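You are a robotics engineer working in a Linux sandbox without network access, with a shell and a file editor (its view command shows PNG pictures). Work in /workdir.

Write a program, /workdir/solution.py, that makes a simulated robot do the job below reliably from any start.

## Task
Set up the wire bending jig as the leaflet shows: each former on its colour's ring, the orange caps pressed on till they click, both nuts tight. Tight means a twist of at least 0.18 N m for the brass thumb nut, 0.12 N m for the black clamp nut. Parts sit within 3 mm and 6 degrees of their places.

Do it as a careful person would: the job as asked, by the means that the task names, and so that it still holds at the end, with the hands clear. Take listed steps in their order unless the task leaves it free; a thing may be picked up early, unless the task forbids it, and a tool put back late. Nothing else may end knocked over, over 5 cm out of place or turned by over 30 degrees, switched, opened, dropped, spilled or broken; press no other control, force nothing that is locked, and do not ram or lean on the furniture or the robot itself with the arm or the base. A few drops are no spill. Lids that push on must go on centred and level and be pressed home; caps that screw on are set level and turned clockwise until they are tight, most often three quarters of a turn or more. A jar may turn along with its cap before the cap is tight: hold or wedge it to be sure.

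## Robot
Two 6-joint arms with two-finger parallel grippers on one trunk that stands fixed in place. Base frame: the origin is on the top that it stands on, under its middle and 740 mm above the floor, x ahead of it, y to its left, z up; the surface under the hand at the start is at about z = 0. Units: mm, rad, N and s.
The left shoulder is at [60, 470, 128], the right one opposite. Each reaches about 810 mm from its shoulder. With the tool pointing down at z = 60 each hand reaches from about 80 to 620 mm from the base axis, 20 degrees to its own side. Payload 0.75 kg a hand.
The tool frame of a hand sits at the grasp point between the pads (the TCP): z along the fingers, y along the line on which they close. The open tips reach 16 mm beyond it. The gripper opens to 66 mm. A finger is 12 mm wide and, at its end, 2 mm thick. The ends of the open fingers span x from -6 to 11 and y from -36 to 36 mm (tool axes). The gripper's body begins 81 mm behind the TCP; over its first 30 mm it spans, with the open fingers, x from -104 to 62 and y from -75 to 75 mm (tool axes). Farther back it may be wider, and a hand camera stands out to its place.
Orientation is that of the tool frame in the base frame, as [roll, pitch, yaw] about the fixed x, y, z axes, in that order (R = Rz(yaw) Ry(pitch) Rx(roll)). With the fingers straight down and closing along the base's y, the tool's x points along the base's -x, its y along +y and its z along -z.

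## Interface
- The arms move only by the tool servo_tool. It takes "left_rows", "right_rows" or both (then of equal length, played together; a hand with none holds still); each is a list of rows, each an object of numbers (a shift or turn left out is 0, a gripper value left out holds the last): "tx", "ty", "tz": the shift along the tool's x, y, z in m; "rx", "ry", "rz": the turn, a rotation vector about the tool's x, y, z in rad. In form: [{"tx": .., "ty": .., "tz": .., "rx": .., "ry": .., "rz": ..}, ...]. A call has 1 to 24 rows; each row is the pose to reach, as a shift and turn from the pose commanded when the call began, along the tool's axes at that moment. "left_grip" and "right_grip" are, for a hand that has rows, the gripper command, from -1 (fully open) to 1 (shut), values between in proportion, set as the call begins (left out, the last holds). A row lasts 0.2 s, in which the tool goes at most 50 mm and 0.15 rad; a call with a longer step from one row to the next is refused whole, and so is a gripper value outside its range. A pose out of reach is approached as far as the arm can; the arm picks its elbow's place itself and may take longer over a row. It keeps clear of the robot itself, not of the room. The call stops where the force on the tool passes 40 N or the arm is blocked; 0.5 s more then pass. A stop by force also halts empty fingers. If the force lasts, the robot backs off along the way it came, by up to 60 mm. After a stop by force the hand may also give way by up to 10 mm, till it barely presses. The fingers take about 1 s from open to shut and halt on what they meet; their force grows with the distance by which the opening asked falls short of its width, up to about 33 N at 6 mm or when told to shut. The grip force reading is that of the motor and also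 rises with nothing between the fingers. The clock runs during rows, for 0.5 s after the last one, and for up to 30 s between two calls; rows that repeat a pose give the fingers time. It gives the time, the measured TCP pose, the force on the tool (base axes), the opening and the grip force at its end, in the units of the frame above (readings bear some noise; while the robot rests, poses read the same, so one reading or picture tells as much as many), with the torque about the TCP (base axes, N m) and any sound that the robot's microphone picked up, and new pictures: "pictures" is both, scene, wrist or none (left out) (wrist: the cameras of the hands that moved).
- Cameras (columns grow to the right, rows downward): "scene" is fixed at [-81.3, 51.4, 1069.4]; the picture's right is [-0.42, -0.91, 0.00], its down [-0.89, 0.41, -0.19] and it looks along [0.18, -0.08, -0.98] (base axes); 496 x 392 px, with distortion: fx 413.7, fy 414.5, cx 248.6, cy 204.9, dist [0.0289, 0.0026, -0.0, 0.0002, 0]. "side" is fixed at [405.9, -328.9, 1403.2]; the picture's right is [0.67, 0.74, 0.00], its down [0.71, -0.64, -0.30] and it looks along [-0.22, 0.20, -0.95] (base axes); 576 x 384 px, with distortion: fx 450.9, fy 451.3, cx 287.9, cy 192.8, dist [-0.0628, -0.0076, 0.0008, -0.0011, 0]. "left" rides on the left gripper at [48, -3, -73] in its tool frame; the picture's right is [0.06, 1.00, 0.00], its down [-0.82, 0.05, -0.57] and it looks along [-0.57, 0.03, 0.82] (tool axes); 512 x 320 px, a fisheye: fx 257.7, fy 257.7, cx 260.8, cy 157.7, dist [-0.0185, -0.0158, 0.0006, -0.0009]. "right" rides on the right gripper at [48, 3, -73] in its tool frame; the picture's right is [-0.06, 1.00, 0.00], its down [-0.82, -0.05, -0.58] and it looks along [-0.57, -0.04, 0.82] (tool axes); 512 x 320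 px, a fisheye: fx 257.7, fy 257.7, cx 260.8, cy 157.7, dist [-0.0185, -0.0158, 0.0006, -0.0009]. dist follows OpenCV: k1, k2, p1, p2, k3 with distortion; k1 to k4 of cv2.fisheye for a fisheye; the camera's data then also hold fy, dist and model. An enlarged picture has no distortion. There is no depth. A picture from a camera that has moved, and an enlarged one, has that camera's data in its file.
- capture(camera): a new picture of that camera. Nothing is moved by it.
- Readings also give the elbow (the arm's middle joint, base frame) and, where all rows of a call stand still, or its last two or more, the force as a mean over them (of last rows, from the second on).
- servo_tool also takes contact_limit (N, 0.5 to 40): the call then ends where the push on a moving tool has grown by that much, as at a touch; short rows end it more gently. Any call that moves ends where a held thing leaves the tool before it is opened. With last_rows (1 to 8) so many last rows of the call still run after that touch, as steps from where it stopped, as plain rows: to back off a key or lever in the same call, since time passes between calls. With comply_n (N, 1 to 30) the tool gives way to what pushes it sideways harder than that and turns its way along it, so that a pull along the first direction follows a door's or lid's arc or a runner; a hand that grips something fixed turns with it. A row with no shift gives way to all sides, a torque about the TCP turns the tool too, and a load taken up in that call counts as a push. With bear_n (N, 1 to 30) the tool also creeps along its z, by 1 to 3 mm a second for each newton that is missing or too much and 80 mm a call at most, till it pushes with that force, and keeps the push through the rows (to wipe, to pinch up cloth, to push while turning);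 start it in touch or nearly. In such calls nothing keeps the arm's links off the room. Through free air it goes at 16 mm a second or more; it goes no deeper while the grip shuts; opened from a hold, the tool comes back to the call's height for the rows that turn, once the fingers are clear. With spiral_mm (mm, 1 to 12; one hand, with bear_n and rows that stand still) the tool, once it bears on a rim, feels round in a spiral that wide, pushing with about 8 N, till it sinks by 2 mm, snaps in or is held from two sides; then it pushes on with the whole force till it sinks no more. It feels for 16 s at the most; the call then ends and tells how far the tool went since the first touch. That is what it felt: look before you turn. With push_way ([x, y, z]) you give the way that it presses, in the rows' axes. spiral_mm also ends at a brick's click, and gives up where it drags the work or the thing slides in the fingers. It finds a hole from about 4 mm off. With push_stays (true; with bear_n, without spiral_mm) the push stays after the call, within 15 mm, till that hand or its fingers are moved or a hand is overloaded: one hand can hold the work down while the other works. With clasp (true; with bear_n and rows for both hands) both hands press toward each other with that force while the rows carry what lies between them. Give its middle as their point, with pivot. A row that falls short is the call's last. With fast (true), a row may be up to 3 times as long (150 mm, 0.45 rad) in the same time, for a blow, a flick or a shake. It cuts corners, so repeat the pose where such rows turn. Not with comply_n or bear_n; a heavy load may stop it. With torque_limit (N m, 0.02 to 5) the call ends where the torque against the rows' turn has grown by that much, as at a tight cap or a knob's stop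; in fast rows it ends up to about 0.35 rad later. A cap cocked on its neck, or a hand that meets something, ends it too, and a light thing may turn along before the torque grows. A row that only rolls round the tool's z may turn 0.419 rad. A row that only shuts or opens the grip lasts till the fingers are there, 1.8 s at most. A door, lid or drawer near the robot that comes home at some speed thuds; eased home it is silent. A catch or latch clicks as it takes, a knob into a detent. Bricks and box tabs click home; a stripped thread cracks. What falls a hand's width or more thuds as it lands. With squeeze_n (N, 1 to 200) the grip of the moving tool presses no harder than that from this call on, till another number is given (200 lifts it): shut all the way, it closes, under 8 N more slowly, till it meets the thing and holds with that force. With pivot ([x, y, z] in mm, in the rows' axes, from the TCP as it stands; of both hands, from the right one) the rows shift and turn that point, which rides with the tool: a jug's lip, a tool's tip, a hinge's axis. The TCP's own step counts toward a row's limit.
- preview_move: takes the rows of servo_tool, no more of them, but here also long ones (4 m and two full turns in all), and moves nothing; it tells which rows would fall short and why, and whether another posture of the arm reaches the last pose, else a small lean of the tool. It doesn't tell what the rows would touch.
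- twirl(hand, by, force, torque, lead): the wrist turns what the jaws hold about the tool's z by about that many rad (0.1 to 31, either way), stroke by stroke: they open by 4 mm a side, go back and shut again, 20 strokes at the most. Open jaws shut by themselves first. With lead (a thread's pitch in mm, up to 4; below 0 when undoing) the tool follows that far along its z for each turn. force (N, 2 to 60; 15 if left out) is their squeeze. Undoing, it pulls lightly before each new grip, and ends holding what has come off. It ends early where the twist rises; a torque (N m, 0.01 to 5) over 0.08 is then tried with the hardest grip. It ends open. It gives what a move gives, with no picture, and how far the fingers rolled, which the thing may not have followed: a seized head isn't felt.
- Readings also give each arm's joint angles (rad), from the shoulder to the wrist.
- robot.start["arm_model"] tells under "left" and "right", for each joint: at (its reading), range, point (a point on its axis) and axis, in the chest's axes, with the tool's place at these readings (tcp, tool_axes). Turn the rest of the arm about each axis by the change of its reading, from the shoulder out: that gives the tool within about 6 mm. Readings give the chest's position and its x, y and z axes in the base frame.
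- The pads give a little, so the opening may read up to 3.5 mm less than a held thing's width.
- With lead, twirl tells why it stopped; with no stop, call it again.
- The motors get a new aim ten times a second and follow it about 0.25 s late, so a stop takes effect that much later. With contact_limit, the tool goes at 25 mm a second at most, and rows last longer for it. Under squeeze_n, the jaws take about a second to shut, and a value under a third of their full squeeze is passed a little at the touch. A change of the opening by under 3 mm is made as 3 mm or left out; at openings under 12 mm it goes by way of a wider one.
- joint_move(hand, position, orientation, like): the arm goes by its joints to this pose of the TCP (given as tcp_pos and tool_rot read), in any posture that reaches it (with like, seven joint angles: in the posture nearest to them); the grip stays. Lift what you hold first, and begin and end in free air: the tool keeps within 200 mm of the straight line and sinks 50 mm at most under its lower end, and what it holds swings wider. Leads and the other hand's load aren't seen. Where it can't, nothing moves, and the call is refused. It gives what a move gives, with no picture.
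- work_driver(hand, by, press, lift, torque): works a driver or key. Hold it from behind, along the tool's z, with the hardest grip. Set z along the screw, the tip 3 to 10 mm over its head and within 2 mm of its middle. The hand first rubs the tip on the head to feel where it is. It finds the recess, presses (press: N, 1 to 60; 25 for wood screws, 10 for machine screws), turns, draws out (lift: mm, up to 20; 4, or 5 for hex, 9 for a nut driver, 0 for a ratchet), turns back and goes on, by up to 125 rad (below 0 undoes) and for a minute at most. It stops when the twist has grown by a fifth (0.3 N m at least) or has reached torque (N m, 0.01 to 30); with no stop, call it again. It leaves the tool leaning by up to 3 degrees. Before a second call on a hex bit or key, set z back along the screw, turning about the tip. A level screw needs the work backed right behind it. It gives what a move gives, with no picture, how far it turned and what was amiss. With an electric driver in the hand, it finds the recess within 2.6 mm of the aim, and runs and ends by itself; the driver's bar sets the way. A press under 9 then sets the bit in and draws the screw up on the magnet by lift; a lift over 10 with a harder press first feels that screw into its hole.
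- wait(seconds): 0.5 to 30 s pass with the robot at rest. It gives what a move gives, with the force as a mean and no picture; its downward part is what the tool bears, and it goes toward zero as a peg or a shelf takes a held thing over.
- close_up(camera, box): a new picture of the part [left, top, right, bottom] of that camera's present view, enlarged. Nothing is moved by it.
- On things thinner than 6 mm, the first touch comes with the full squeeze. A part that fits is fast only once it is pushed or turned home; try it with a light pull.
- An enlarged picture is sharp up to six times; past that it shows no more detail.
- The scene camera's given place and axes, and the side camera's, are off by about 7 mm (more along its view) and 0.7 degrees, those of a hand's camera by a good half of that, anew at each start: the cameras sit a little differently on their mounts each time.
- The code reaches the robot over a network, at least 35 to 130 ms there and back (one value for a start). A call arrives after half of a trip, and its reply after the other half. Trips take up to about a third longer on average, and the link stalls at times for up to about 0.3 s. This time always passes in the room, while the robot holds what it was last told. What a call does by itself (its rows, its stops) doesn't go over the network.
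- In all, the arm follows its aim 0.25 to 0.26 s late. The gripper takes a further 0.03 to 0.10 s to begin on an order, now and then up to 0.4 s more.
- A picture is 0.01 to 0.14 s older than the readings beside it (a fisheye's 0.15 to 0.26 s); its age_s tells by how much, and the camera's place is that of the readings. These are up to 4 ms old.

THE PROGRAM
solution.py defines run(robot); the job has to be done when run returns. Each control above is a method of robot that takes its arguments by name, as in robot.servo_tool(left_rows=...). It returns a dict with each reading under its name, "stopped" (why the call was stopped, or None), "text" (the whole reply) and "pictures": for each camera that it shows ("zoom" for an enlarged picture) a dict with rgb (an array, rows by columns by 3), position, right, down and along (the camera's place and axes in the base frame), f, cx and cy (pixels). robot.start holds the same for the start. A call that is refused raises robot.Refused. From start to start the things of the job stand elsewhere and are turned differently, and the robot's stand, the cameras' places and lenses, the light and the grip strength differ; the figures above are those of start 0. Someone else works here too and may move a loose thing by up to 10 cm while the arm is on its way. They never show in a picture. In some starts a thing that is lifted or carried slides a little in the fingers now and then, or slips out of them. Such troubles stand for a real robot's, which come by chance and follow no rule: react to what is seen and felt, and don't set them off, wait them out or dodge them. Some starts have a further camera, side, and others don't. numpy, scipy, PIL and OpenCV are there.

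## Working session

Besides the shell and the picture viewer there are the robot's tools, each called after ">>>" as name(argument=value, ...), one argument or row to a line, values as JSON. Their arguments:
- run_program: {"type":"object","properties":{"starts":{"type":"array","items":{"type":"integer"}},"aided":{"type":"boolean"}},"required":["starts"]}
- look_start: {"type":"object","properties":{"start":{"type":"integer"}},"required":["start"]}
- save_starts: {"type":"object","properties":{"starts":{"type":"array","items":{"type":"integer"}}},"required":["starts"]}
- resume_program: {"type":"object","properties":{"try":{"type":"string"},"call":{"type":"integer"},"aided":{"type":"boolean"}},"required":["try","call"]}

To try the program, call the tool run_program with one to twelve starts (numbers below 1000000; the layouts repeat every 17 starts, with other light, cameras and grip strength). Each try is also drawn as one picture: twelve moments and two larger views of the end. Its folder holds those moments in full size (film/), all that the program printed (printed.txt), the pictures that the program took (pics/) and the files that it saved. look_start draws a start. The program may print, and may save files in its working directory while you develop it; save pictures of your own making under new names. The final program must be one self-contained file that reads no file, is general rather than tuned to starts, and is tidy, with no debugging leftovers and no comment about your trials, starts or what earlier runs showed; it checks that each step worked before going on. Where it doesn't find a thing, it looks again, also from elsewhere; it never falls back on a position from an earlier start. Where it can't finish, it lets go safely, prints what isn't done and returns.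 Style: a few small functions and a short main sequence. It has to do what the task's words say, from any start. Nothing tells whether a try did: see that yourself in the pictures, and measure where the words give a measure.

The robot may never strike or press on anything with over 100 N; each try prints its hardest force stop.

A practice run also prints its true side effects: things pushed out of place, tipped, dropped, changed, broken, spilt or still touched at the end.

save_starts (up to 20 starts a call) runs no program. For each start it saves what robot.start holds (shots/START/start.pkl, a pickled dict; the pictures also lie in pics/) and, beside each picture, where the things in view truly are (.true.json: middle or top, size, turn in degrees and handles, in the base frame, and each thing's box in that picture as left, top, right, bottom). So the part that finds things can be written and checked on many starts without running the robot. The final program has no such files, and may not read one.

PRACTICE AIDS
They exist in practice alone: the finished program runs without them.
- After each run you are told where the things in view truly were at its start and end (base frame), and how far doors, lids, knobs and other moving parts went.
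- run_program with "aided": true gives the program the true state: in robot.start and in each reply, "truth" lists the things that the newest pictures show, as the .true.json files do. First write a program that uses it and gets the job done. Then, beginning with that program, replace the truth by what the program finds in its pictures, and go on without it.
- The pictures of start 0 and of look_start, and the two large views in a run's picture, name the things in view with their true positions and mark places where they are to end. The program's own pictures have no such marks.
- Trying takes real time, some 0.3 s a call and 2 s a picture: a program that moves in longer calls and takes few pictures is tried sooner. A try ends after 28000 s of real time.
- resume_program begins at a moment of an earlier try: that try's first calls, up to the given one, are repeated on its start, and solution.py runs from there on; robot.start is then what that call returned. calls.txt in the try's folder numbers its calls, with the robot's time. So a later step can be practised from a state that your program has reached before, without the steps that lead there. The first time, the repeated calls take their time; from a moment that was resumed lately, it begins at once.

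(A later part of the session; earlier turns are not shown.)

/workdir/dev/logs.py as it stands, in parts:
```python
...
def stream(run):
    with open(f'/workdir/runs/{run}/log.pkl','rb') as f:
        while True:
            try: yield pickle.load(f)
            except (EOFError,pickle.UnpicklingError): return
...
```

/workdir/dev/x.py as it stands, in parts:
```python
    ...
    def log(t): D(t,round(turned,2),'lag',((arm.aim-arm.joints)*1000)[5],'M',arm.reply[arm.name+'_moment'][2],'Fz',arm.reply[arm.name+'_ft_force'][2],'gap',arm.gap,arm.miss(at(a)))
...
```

View /workdir/runs/014_start10/film.png

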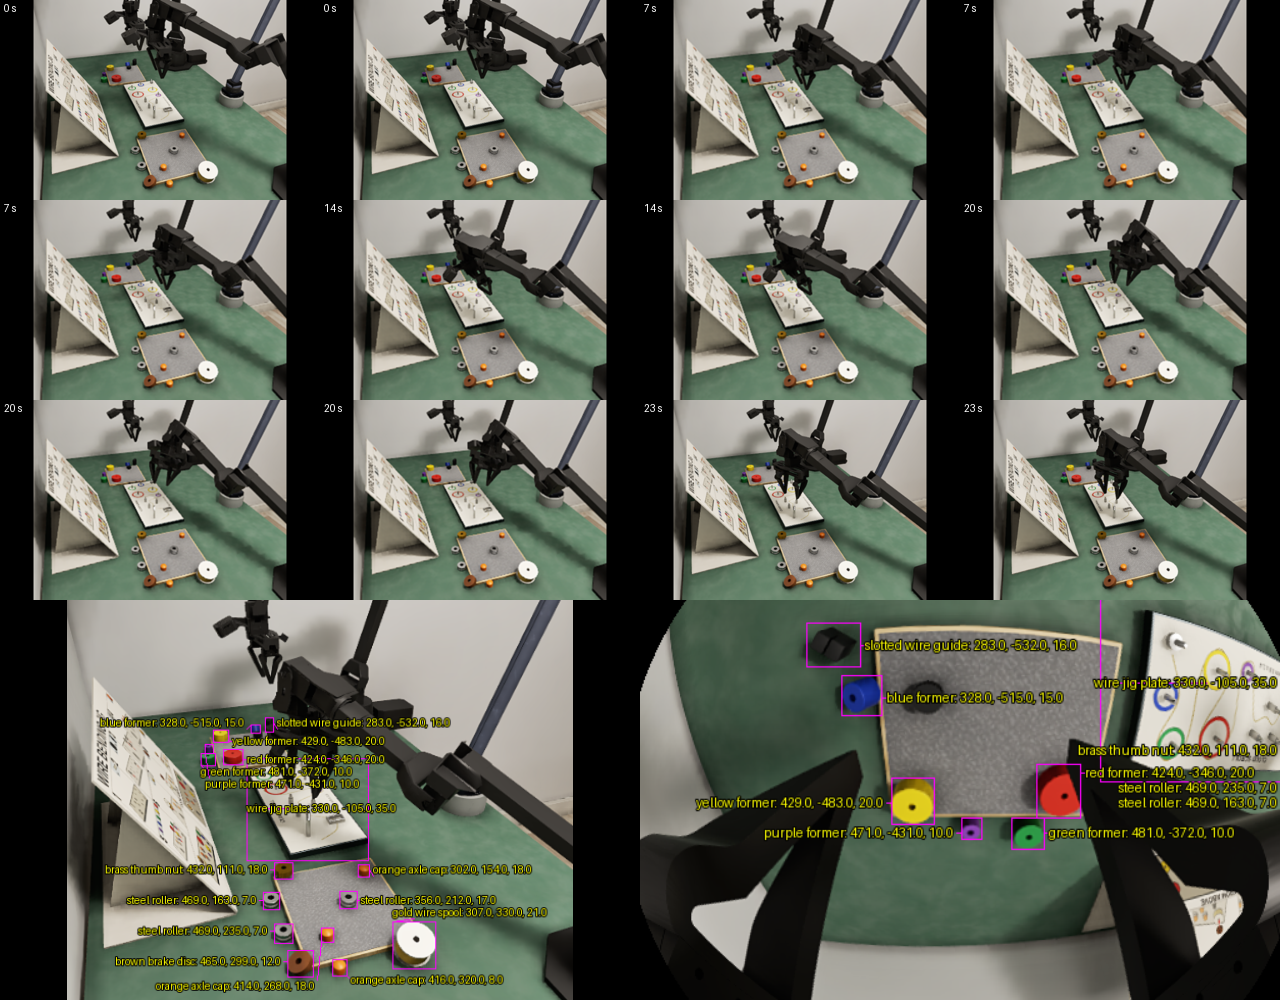

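```bash
cd /workdir; cat > dev/c1.py <<'E'
import sys; sys.path.insert(0,'/workdir/dev')
from logs import *
np.set_printoptions(precision=3,suppress=True,linewidth=200)
run=sys.argv[1]; ns=[int(a) for a in sys.argv[2].split(',')]
for kind,n,tag,d in stream(run):
    if kind=='call' and n in ns:
        name,k,r=d
        print('---',n,name,{a:b for a,b in k.items() if 'rows' not in a})
        for a in k:
            if 'rows' in a and len(sys.argv)>3: print(np.array([list(x.values()) for x in k[a]])*[1000,1000,1000,1,1,1])
        print(r['text'][:1100])
E
python3 dev/c1.py 014_start10 14,16 1;  python3 dev/c1.py 013_start10 16 1
```

```text
--- 14 servo_tool {'left_grip': -1.0}
[[ 3.14  -4.483 -1.431 -0.052 -0.023  0.051]
 [ 6.47  -4.486 -2.281 -0.142 -0.063  0.143]
 [11.201 -2.961 -3.191 -0.23  -0.095  0.24 ]
 [16.843 -0.545 -4.118 -0.315 -0.121  0.341]
 [23.092  2.301 -5.027 -0.398 -0.142  0.446]
 [29.778  5.249 -5.897 -0.477 -0.157  0.554]
 [36.804  8.061 -6.696 -0.554 -0.169  0.664]
 [40.434  9.358 -7.066 -0.591 -0.173  0.721]
 [40.434  9.358 -7.066 -0.591 -0.173  0.721]
 [40.434  9.358 -7.066 -0.591 -0.173  0.721]
 [38.373 11.652 -4.867 -0.59  -0.169  0.711]]
t: 19.9
left_tcp_pos: [312.5, -23.5, 139.3]
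left_tool_rot: [2.712, -0.08, 2.012]
left_ft_force: [4.4, -12.2, 5.7]
left_moment: [-0.13, 0.0, 0.03]
left_finger_gap: 65.9
left_gripper_force: 0.1
left_joint angles: [1.244, 1.129, 0.0, 0.038, -0.475, 2.058, -0.112]
left_elbow: [154.9, 188.9, 202.1]
right_tcp_pos: [310.2, -439.1, 186.7]
right_tool_rot: [3.131, 0.003, 3.138]
right_ft_force: [0.5, 0.3, 1.1]
right_moment: [0.04, 0.11, -0.02]
right_finger_gap: 65.9
right_gripper_force: 0.1
right_joint angles: [0.113, -0.346, 0.0, 2.063, 0.01, 1.419, 0.115]
right_elbow: [15.0, -475.0, 430.1]
left joints allow a turn about the tool's z of: [3.316, -2.618]
chest position: [0.1, 0.0, 128.0]
chest axes: [[1.0, 0.0, 0.0], [0.0, 1.0, 0.0], [0.0, 0.0, 1.0]]
--- 16 servo_tool {'left_grip': -1.0}
[[ 1.094  3.691 -0.151  0.015  0.     0.06 ]
 [ 1.461  7.07   2.55   0.048 -0.005  0.187]
 [ 2.078 10.309  5.19   0.082 -0.015  0.313]
 [ 2.936 13.406  7.767  0.115 -0.029  0.439]
 [ 4.023 16.343 10.314  0.148 -0.049  0.564]
 [ 5.324 19.118 12.838  0.179 -0.074  0.688]
 [ 6.827 21.736 15.325  0.209 -0.105  0.812]
 [ 8.518 24.201 17.778  0.236 -0.141  0.935]
 [10.383 26.52  20.191  0.26  -0.182  1.057]
 [12.407 28.702 22.563  0.281 -0.23   1.177]
 [14.574 30.755 24.899  0.297 -0.283  1.296]
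 [16.869 32.691 27.201  0.308 -0.341  1.414]
 [18.059 33.619 28.342  0.312 -0.372  1.472]
 [18.059 33.619 28.342  0.312 -0.372  1.472]
 [18.059 33.619 28.342  0.312 -0.372  1.472]
 [16.719 30.244 29.913  0.314 -0.368  1.474]]
t: 23.3
left_tcp_pos: [360.4, 7.6, 116.2]
left_tool_rot: [-3.021, 0.005, 0.457]
left_ft_force: [1.7, -2.6, 0.8]
left_moment: [-0.01, 0.05, -0.11]
left_finger_gap: 65.9
left_gripper_force: 0.1
left_joint angles: [0.998, 1.112, 0.0, 0.093, -0.01, 2.058, -1.693]
left_elbow: [220.1, 222.0, 206.9]
right_tcp_pos: [310.1, -439.1, 186.6]
right_tool_rot: [3.131, 0.003, 3.138]
right_ft_force: [1.1, -0.6, 0.8]
right_moment: [0.02, 0.08, -0.07]
right_finger_gap: 65.9
right_gripper_force: 0.0
right_joint angles: [0.113, -0.346, 0.0, 2.063, 0.01, 1.419, 0.115]
right_elbow: [15.0, -475.0, 430.1]
left joints allow a turn about the tool's z of: [1.222, -4.712]
chest position: [0.1, 0.0, 128.0]
chest axes: [[1.0, 0.0, 0.0], [0.0, 1.0, 0.0], [0.0, 0.0, 1.0]]
stops so far: 1, the hardest at 40 N
stopped in row 13 (left hand): the force on the tool passed its limit at 40 N (the readings are from after the stop); the commanded pose is now the measured one
--- 16 servo_tool {'left_grip': -1.0}
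[[-0.274  3.92   2.952  0.021  0.011  0.061]
 [-0.605  6.673  4.693  0.065  0.017  0.182]
 [-0.991  9.299  6.215  0.11   0.014  0.303]
 [-1.416 11.801  7.609  0.154  0.004  0.424]
 [-1.861 14.136  9.065  0.197 -0.014  0.544]
 [-2.306 16.356 10.526  0.238 -0.038  0.664]
 [-2.727 18.509 11.95   0.277 -0.07   0.783]
 [-3.103 20.616 13.343  0.311 -0.109  0.901]
 [-3.411 22.694 14.715  0.342 -0.153  1.019]
 [-3.63  24.758 16.073  0.367 -0.203  1.136]
 [-3.699 25.789 16.748  0.378 -0.23   1.193]
 [-3.699 25.789 16.748  0.378 -0.23   1.193]
 [-3.699 25.789 16.748  0.378 -0.23   1.193]
 [-3.962 24.464 13.027  0.373 -0.231  1.194]]
t: 24.2
left_tcp_pos: [343.2, 11.5, 129.8]
left_tool_rot: [-3.107, 0.005, 0.501]
left_ft_force: [-8.2, 13.4, -3.0]
left_moment: [-0.06, -0.1, 0.01]
left_finger_gap: 65.9
left_gripper_force: 0.0
left_joint angles: [1.016, 0.742, 0.0, 0.763, 0.002, 1.674, -1.625]
left_elbow: [190.0, 260.0, 308.9]
right_tcp_pos: [310.1, -439.4, 186.6]
right_tool_rot: [3.128, 0.004, -3.14]
right_ft_force: [0.4, 0.2, -0.6]
right_moment: [-0.02, -0.08, -0.07]
right_finger_gap: 65.9
right_gripper_force: 0.1
right_joint angles: [0.112, -0.346, 0.0, 2.065, 0.014, 1.419, 0.108]
right_elbow: [15.0, -475.1, 429.8]
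left joints allow a turn about the tool's z of: [1.396, -4.538]
chest position: [0.1, 0.0, 128.0]
chest axes: [[1.0, 0.0, 0.0], [0.0, 1.0, 0.0], [0.0, 0.0, 1.0]]
```

```bash
cd /workdir; cat > dev/c2.py <<'E'
import sys,os; sys.path.insert(0,'/workdir/dev')
from logs import *
R=[]
for run in sorted(os.listdir('/workdir/runs')):
    if run<'008' or not os.path.exists(f'/workdir/runs/{run}/log.pkl'): continue
    for kind,n,tag,d in stream(run):
        if kind=='call' and d[0]=='servo_tool':
            for a in('left','right'):
                if a+'_rows' in d[1]: R.append((d[2][a+'_joint angles'][3],np.linalg.norm(d[2][a+'_ft_force'])))
R=np.array(R)
for lo,hi in zip([-1,.1,.2,.3,.4,.5,.6,.8,1,1.5],[.1,.2,.3,.4,.5,.6,.8,1,1.5,3]):
    m=(R[:,0]>lo)&(R[:,0]<=hi)
    if m.any(): print(lo,hi,m.sum(),np.median(R[m,1]).round(1),R[m,1].max().round(1))
E
python3 dev/c2.py; grep -E "roll|sink|after" runs/014_start0/dev.txt | sed -E 's/ +/ /g' | cut -c1-110 | sed -n '1,3p;28,62p'
```

```text
-1 0.1 3 14.2 29.5
0.2 0.3 9 4.7 10.6
0.3 0.4 8 13.9 20.9
0.4 0.5 21 13.5 20.4
0.5 0.6 3 11.3 16.2
0.6 0.8 22 8.4 20.6
0.8 1 152 5.7 18.5
1 1.5 977 4.3 31.2
1.5 3 3632 3.2 31.2
[86 119s #37] sink [0.11 0.26 7.03] [0.6, 1.5, -0.3] 23.5
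[87 121s #37] sink [0.79 0.58 2.04] [1.3, 2.2, 1.1] 23.5
[88 122s #37] sink [ 1.04 0.51 -0.37] [-1.7, -4.0, -2.3] 23.5
[142 256s #41] roll 23.57 lag 2.24 M 0.12 Fz 2.0 gap 23.5 [1.74 0.35 1.24]
[143 259s #41] roll 24.52 lag 4.03 M 0.2 Fz 5.6 gap 23.5 [ 1.71 -0.56 0.8 ]
[144 262s #41] roll 25.47 lag 3.22 M 0.09 Fz 4.0 gap 23.5 [ 1.2 -1.08 0.89]
[150 278s #42] roll 26.42 lag 8.95 M 0.04 Fz -0.2 gap 23.5 [ 0.64 -0.38 0.08]
[151 280s #42] roll 27.37 lag 2.64 M 0.02 Fz 0.8 gap 23.5 [ 0.6 -0.07 -0.2 ]
[152 283s #42] roll 28.32 lag 3.92 M 0.06 Fz 0.2 gap 23.5 [ 0.74 0.05 -0.23]
[153 286s #42] roll 29.27 lag 3.53 M 0.04 Fz 0.8 gap 23.5 [ 1.16 0.36 -0.36]
[154 289s #42] roll 30.22 lag 9.39 M 0.23 Fz 2.3 gap 23.5 [ 1.52 -0.17 -0.62]
[155 292s #42] roll 31.17 lag 2.71 M 0.06 Fz 0.5 gap 23.5 [ 1.14 -0.35 -0.72]
[162 309s #43] roll 32.12 lag 1.81 M -0.03 Fz 5.6 gap 23.8 [ 0.69 -0.27 0.51]
[163 312s #43] roll 33.07 lag 1.16 M 0.1 Fz 5.0 gap 23.8 [0.76 0.03 0.22]
[164 314s #43] roll 34.02 lag 4.54 M 0.12 Fz 3.7 gap 23.8 [0.76 0.21 0.19]
[165 317s #43] roll 34.97 lag 2.91 M 0.1 Fz 1.8 gap 23.8 [ 1.15 0.15 -0.18]
[166 320s #43] roll 35.92 lag 5.71 M 0.2 Fz 5.7 gap 23.8 [ 1.35 0.07 -0.32]
[167 322s #43] roll 36.87 lag 8.4 M 0.02 Fz 2.1 gap 23.8 [ 0.9 -0.32 -0.62]
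[174 340s #44] roll 37.82 lag 8.78 M 0.43 Fz 1.6 gap 23.2 [ 1.64 -0.4 -1.24]
[175 343s #44] roll 38.77 lag 8.12 M 0.24 Fz 10.7 gap 17.1 [ 7.51 -9.96 -1.03]
[196 376s #50] sink [-4.07 -7.17 -4.77] [-2.0, -4.5, -11.3] 23.2
[237 438s #65] sink [ 0.41 0.42 49.61] [-1.8, 2.5, -0.6] 52.1
[238 439s #65] sink [-0.01 0.68 42.65] [-2.0, 2.2, -1.8] 52.1
[239 441s #65] sink [-0.13 0.58 36.33] [-1.4, 1.1, -0.8] 52.1
[240 443s #65] sink [ 0.06 0.39 29.82] [-1.4, 1.5, -1.2] 52.1
[241 445s #65] sink [-0.77 0.59 22.77] [-2.6, 3.2, -3.4] 52.1
[242 446s #65] sink [-0.6 0.54 16.18] [-0.4, 2.4, -2.4] 52.1
[243 448s #65] sink [-0.84 0.53 9.07] [-0.3, 2.0, -3.1] 52.1
[244 450s #65] sink [-0.48 0.32 2.69] [-1.0, 2.6, -1.1] 52.1
[245 452s #65] sink [-0.13 -0.06 0.39] [-0.7, 2.6, 1.0] 52.1
[248 455s #66] after 0.25 [ 0.22 -0.26 0.18]
[272 493s #72] sink [-0.17 0.02 21.23] [0.2, 0.6, 0.3] 32.2
[273 494s #72] sink [-0.17 -0.33 15.91] [-0.6, 1.7, 0.2] 32.2
[274 496s #72] sink [-0.78 -0.25 9.29] [-1.4, 1.0, -1.3] 31.6
[275 498s #72] sink [-0.27 -0. 3.55] [-1.1, 2.0, -1.0] 31.6
[276 500s #72] sink [-0.42 -0.34 -0.57] [-0.4, 1.7, 0.1] 31.6
[279 503s #73] after 0.44 [ 0.31 -0.43 -0.26]
[303 542s #79] sink [-0.03 0.12 4.95] [-1.2, 2.5, -1.6] 28.3
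```

```bash
cd /workdir; f(){ grep -E "roll|=====|after|>> servo" runs/014_start$1/dev.txt | sed -E 's/ +/ /g' | cut -c1-100; }; echo S0; f 0 | tail -28; echo S7; f 7 | grep -B31 -E "after" | awk 'NR<=14 || NR>36'; 
```

```text
S0
[403 788s #86] roll 42.65 lag 7.93 M 0.17 Fz -0.1 gap 28.3 [-8.09 -8.9 -0.34]
[404 790s #86] roll 43.6 lag 8.58 M 0.11 Fz 0.6 gap 28.3 [-7.26 -4.3 -0.46]
[410 806s #87] roll 44.55 lag 4.13 M 0.08 Fz -0.5 gap 28.3 [-0.6 -3.05 -1.09]
[411 809s #87] roll 45.5 lag 5.69 M 0.11 Fz 2.4 gap 28.3 [ 2.52 -0.05 -0.53]
[412 812s #87] roll 46.45 lag 9.2 M 0.23 Fz 0.2 gap 28.3 [ 0.47 -10.13 -1.15]
[413 814s #87] roll 47.4 lag -0.0 M 0.05 Fz 0.4 gap 28.3 [ -3.54 -11.09 -1.13]
[414 817s #87] roll 48.35 lag 7.49 M 0.14 Fz 0.2 gap 28.3 [-6.31 -8.79 -1.38]
[415 820s #87] roll 49.3 lag 9.6 M 0.11 Fz -0.5 gap 28.3 [-6.25 -4.96 -1.56]
[421 836s #88] roll 50.25 lag 7.54 M 0.17 Fz 0.5 gap 28.0 [-0.02 -2.31 -1.22]
[422 838s #88] roll 51.2 lag 5.3 M 0.06 Fz 1.7 gap 28.0 [ 3.58 0.23 -0.92]
[423 841s #88] roll 52.15 lag 8.7 M 0.2 Fz -0.6 gap 28.0 [ 0.85 -10.93 -1.55]
[424 844s #88] roll 53.1 lag 0.81 M 0.11 Fz 0.0 gap 28.0 [ -3.98 -12.29 -1.44]
[425 847s #88] roll 54.05 lag 9.68 M 0.09 Fz -0.8 gap 28.3 [-7.65 -8.92 -1.46]
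[426 849s #88] roll 55.0 lag 4.2 M 0.04 Fz 0.8 gap 28.3 [-7.27 -4.11 -1.82]
[432 865s #89] roll 55.95 lag 5.54 M 0.04 Fz 0.6 gap 28.0 [ 0.04 -2.15 -1.39]
[433 868s #89] roll 56.9 lag 3.72 M 0.1 Fz 2.2 gap 28.0 [ 3.52 0.1 -1.17]
[434 870s #89] roll 57.85 lag 8.62 M 0.25 Fz -0.1 gap 28.3 [ 0.96 -10.87 -1.92]
[435 873s #89] roll 58.8 lag 3.07 M 0.23 Fz -0.4 gap 28.0 [ -4.01 -12.13 -1.6 ]
[436 876s #89] roll 59.75 lag 3.2 M 0.19 Fz 0.0 gap 28.3 [-7.68 -8.97 -1.83]
[437 879s #89] roll 60.7 lag 3.56 M 0.01 Fz 0.2 gap 28.3 [-7.06 -3.88 -2.14]
[443 894s #90] roll 61.65 lag 5.11 M 0.03 Fz 0.8 gap 28.3 [-0.82 -2.85 -1.29]
[444 897s #90] roll 62.6 lag 1.24 M -0.06 Fz -0.6 gap 28.3 [ 2.34 0.06 -0.86]
[445 900s #90] roll 63.55 lag 0.07 M 0.17 Fz -0.3 gap 28.3 [ 0.49 -9.97 -1.51]
[446 903s #90] roll 64.5 lag 0.32 M 0.18 Fz -0.7 gap 28.3 [ -3.45 -10.92 -1.31]
[447 905s #90] roll 65.45 lag 6.25 M 0.3 Fz 0.2 gap 28.3 [-6.15 -8.53 -1.54]
[448 908s #90] roll 66.4 lag 10.76 M 0.36 Fz 0.2 gap 28.8 [-0.81 -9.33 -1.07]
[452 916s #91] >> servo_tool stopped in row 4 (left hand): the force on the tool passed its limit at
[452 916s #91] SETBACK the left arm was stopped in row 4 (left hand): the force on the tool passed i
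S7
[46 65s #22] ===== black clamp nut
[92 139s #37] roll 0.95 lag 16.81 M 0.11 Fz 6.3 gap 23.8 [1.03 0.39 5.21]
[93 141s #37] roll 0.99 lag 5.27 M -0.04 Fz 3.5 gap 23.4 [0.99 0.45 5.21]
[94 142s #37] roll 1.03 lag 9.21 M 0.12 Fz 3.7 gap 23.4 [1.11 0.46 5.2 ]
[95 144s #37] roll 1.07 lag 7.75 M 0.2 Fz 3.9 gap 23.4 [1.1 0.45 5.2 ]
[96 146s #37] roll 1.11 lag 9.85 M 0.18 Fz 0.7 gap 23.4 [1.1 0.42 5.2 ]
[97 147s #37] roll 1.15 lag 10.54 M 0.15 Fz 2.7 gap 23.4 [1.07 0.44 5.22]
[98 149s #37] roll 1.19 lag 9.62 M 0.15 Fz 3.0 gap 23.4 [1.19 0.45 5.2 ]
[99 150s #37] roll 1.23 lag 9.62 M 0.11 Fz 3.0 gap 23.4 [1.21 0.38 5.19]
[100 152s #37] roll 1.27 lag 13.25 M 0.15 Fz 3.2 gap 23.4 [1.19 0.4 5.2 ]
[101 154s #37] roll 1.31 lag 5.21 M -0.01 Fz 3.9 gap 23.4 [1.21 0.43 5.09]
[102 155s #37] roll 1.35 lag 3.58 M -0.05 Fz 3.9 gap 23.4 [1.19 0.35 5.1 ]
[103 157s #37] roll 1.39 lag 9.49 M -0.06 Fz 3.6 gap 23.4 [1.3 0.41 5.1 ]
[104 158s #37] roll 1.43 lag 14.03 M 0.14 Fz 3.3 gap 23.4 [1.3 0.35 5.1 ]
[320 596s #77] roll 33.85 lag 6.76 M 0.14 Fz 0.2 gap 28.4 [ 0.35 -0.18 0.29]
[321 599s #77] roll 34.8 lag 11.1 M 0.15 Fz -0.1 gap 28.4 [ 0.06 -0.32 0.27]
[322 602s #77] roll 35.75 lag 13.92 M 0.15 Fz -0.3 gap 28.4 [-0.14 -0.23 0.35]
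[328 620s #78] roll 36.7 lag 10.65 M 0.17 Fz 4.6 gap 28.1 [-1.09 -0.59 -0. ]
[329 624s #78] >> servo_tool stopped in row 12 (left hand): the torque grew by the amount asked; the
[329 624s #78] roll 37.55 lag 0.0 M -0.02 Fz 2.3 gap 28.4 [-0.9 0.51 -0.38]
[330 626s #78] roll 37.59 lag 0.99 M -0.07 Fz 0.1 gap 28.1 [-0.51 0.34 -0.39]
[331 627s #78] roll 37.63 lag 15.85 M 0.37 Fz 2.6 gap 28.1 [-0.66 0.31 -0.47]
[332 629s #78] roll 37.67 lag 21.92 M 0.46 Fz 3.6 gap 28.1 [-0.79 0.3 -0.46]
[333 630s #78] roll 37.71 lag 22.32 M 0.42 Fz 2.0 gap 28.4 [-0.97 0.41 -0.46]
[334 632s #78] roll 37.75 lag 20.39 M 0.39 Fz 2.2 gap 28.4 [-1.27 0.49 -0.46]
[335 634s #78] roll 37.79 lag 19.2 M 0.42 Fz 1.9 gap 28.4 [-1.56 0.64 -0.56]
[336 635s #78] roll 37.83 lag 19.76 M 0.42 Fz 4.9 gap 28.8 [-1.95 0.96 -0.65]
[337 637s #78] roll 37.87 lag 20.31 M 0.39 Fz 3.8 gap 28.8 [-2.47 1.53 -0.54]
[338 638s #78] roll 37.91 lag 19.16 M 0.31 Fz 3.1 gap 28.8 [-2.95 1.89 -0.55]
[339 640s #78] roll 37.95 lag 5.72 M 0.01 Fz 3.0 gap 28.4 [-3.16 2.3 -0.53]
[340 642s #78] roll 37.99 lag 13.01 M 0.2 Fz 3.2 gap 28.4 [-3.54 2.77 -0.62]
[341 643s #78] roll 38.03 lag 16.4 M 0.25 Fz 2.3 gap 28.1 [-4.12 3.39 -0.72]
[342 645s #78] roll 38.07 lag 16.05 M 0.3 Fz 5.0 gap 28.1 [-4.47 3.85 -0.7 ]
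[343 646s #78] roll 38.11 lag 13.53 M 0.38 Fz 7.3 gap 27.7 [-4.58 4.2 -0.68]
[344 648s #78] roll 38.15 lag 15.83 M 0.28 Fz 4.9 gap 27.7 [-4.92 4.69 -0.91]
[345 650s #78] roll 38.19 lag 26.34 M 0.37 Fz 5.2 gap 27.7 [-5.12 5.02 -0.91]
[346 651s #78] roll 38.23 lag 10.91 M 0.17 Fz 6.6 gap 27.4 [-5.66 5.8 -1.08]
[347 653s #78] roll 38.27 lag 14.93 M 0.22 Fz 7.1 gap 26.6 [-5.52 6.48 -0.97]
[348 654s #78] roll 38.31 lag 16.88 M 0.19 Fz 6.5 gap 26.3 [-5.5 7.23 -1.16]
[349 656s #78] roll 38.35 lag 21.68 M 0.26 Fz 6.6 gap 25.9 [-5.51 7.8 -1.14]
[350 658s #78] roll 38.39 lag 14.79 M 0.24 Fz 10.0 gap 25.2 [-5.59 8.4 -0.72]
[351 659s #78] roll 38.43 lag 17.92 M 0.39 Fz 9.0 gap 24.8 [-5.53 8.94 -0.82]
[352 661s #78] roll 38.47 lag 15.14 M 0.33 Fz 10.4 gap 24.8 [-5.68 9.75 -0.8 ]
[356 664s #80] after 0.35 [ 0.58 -0.11 -0.41]
```

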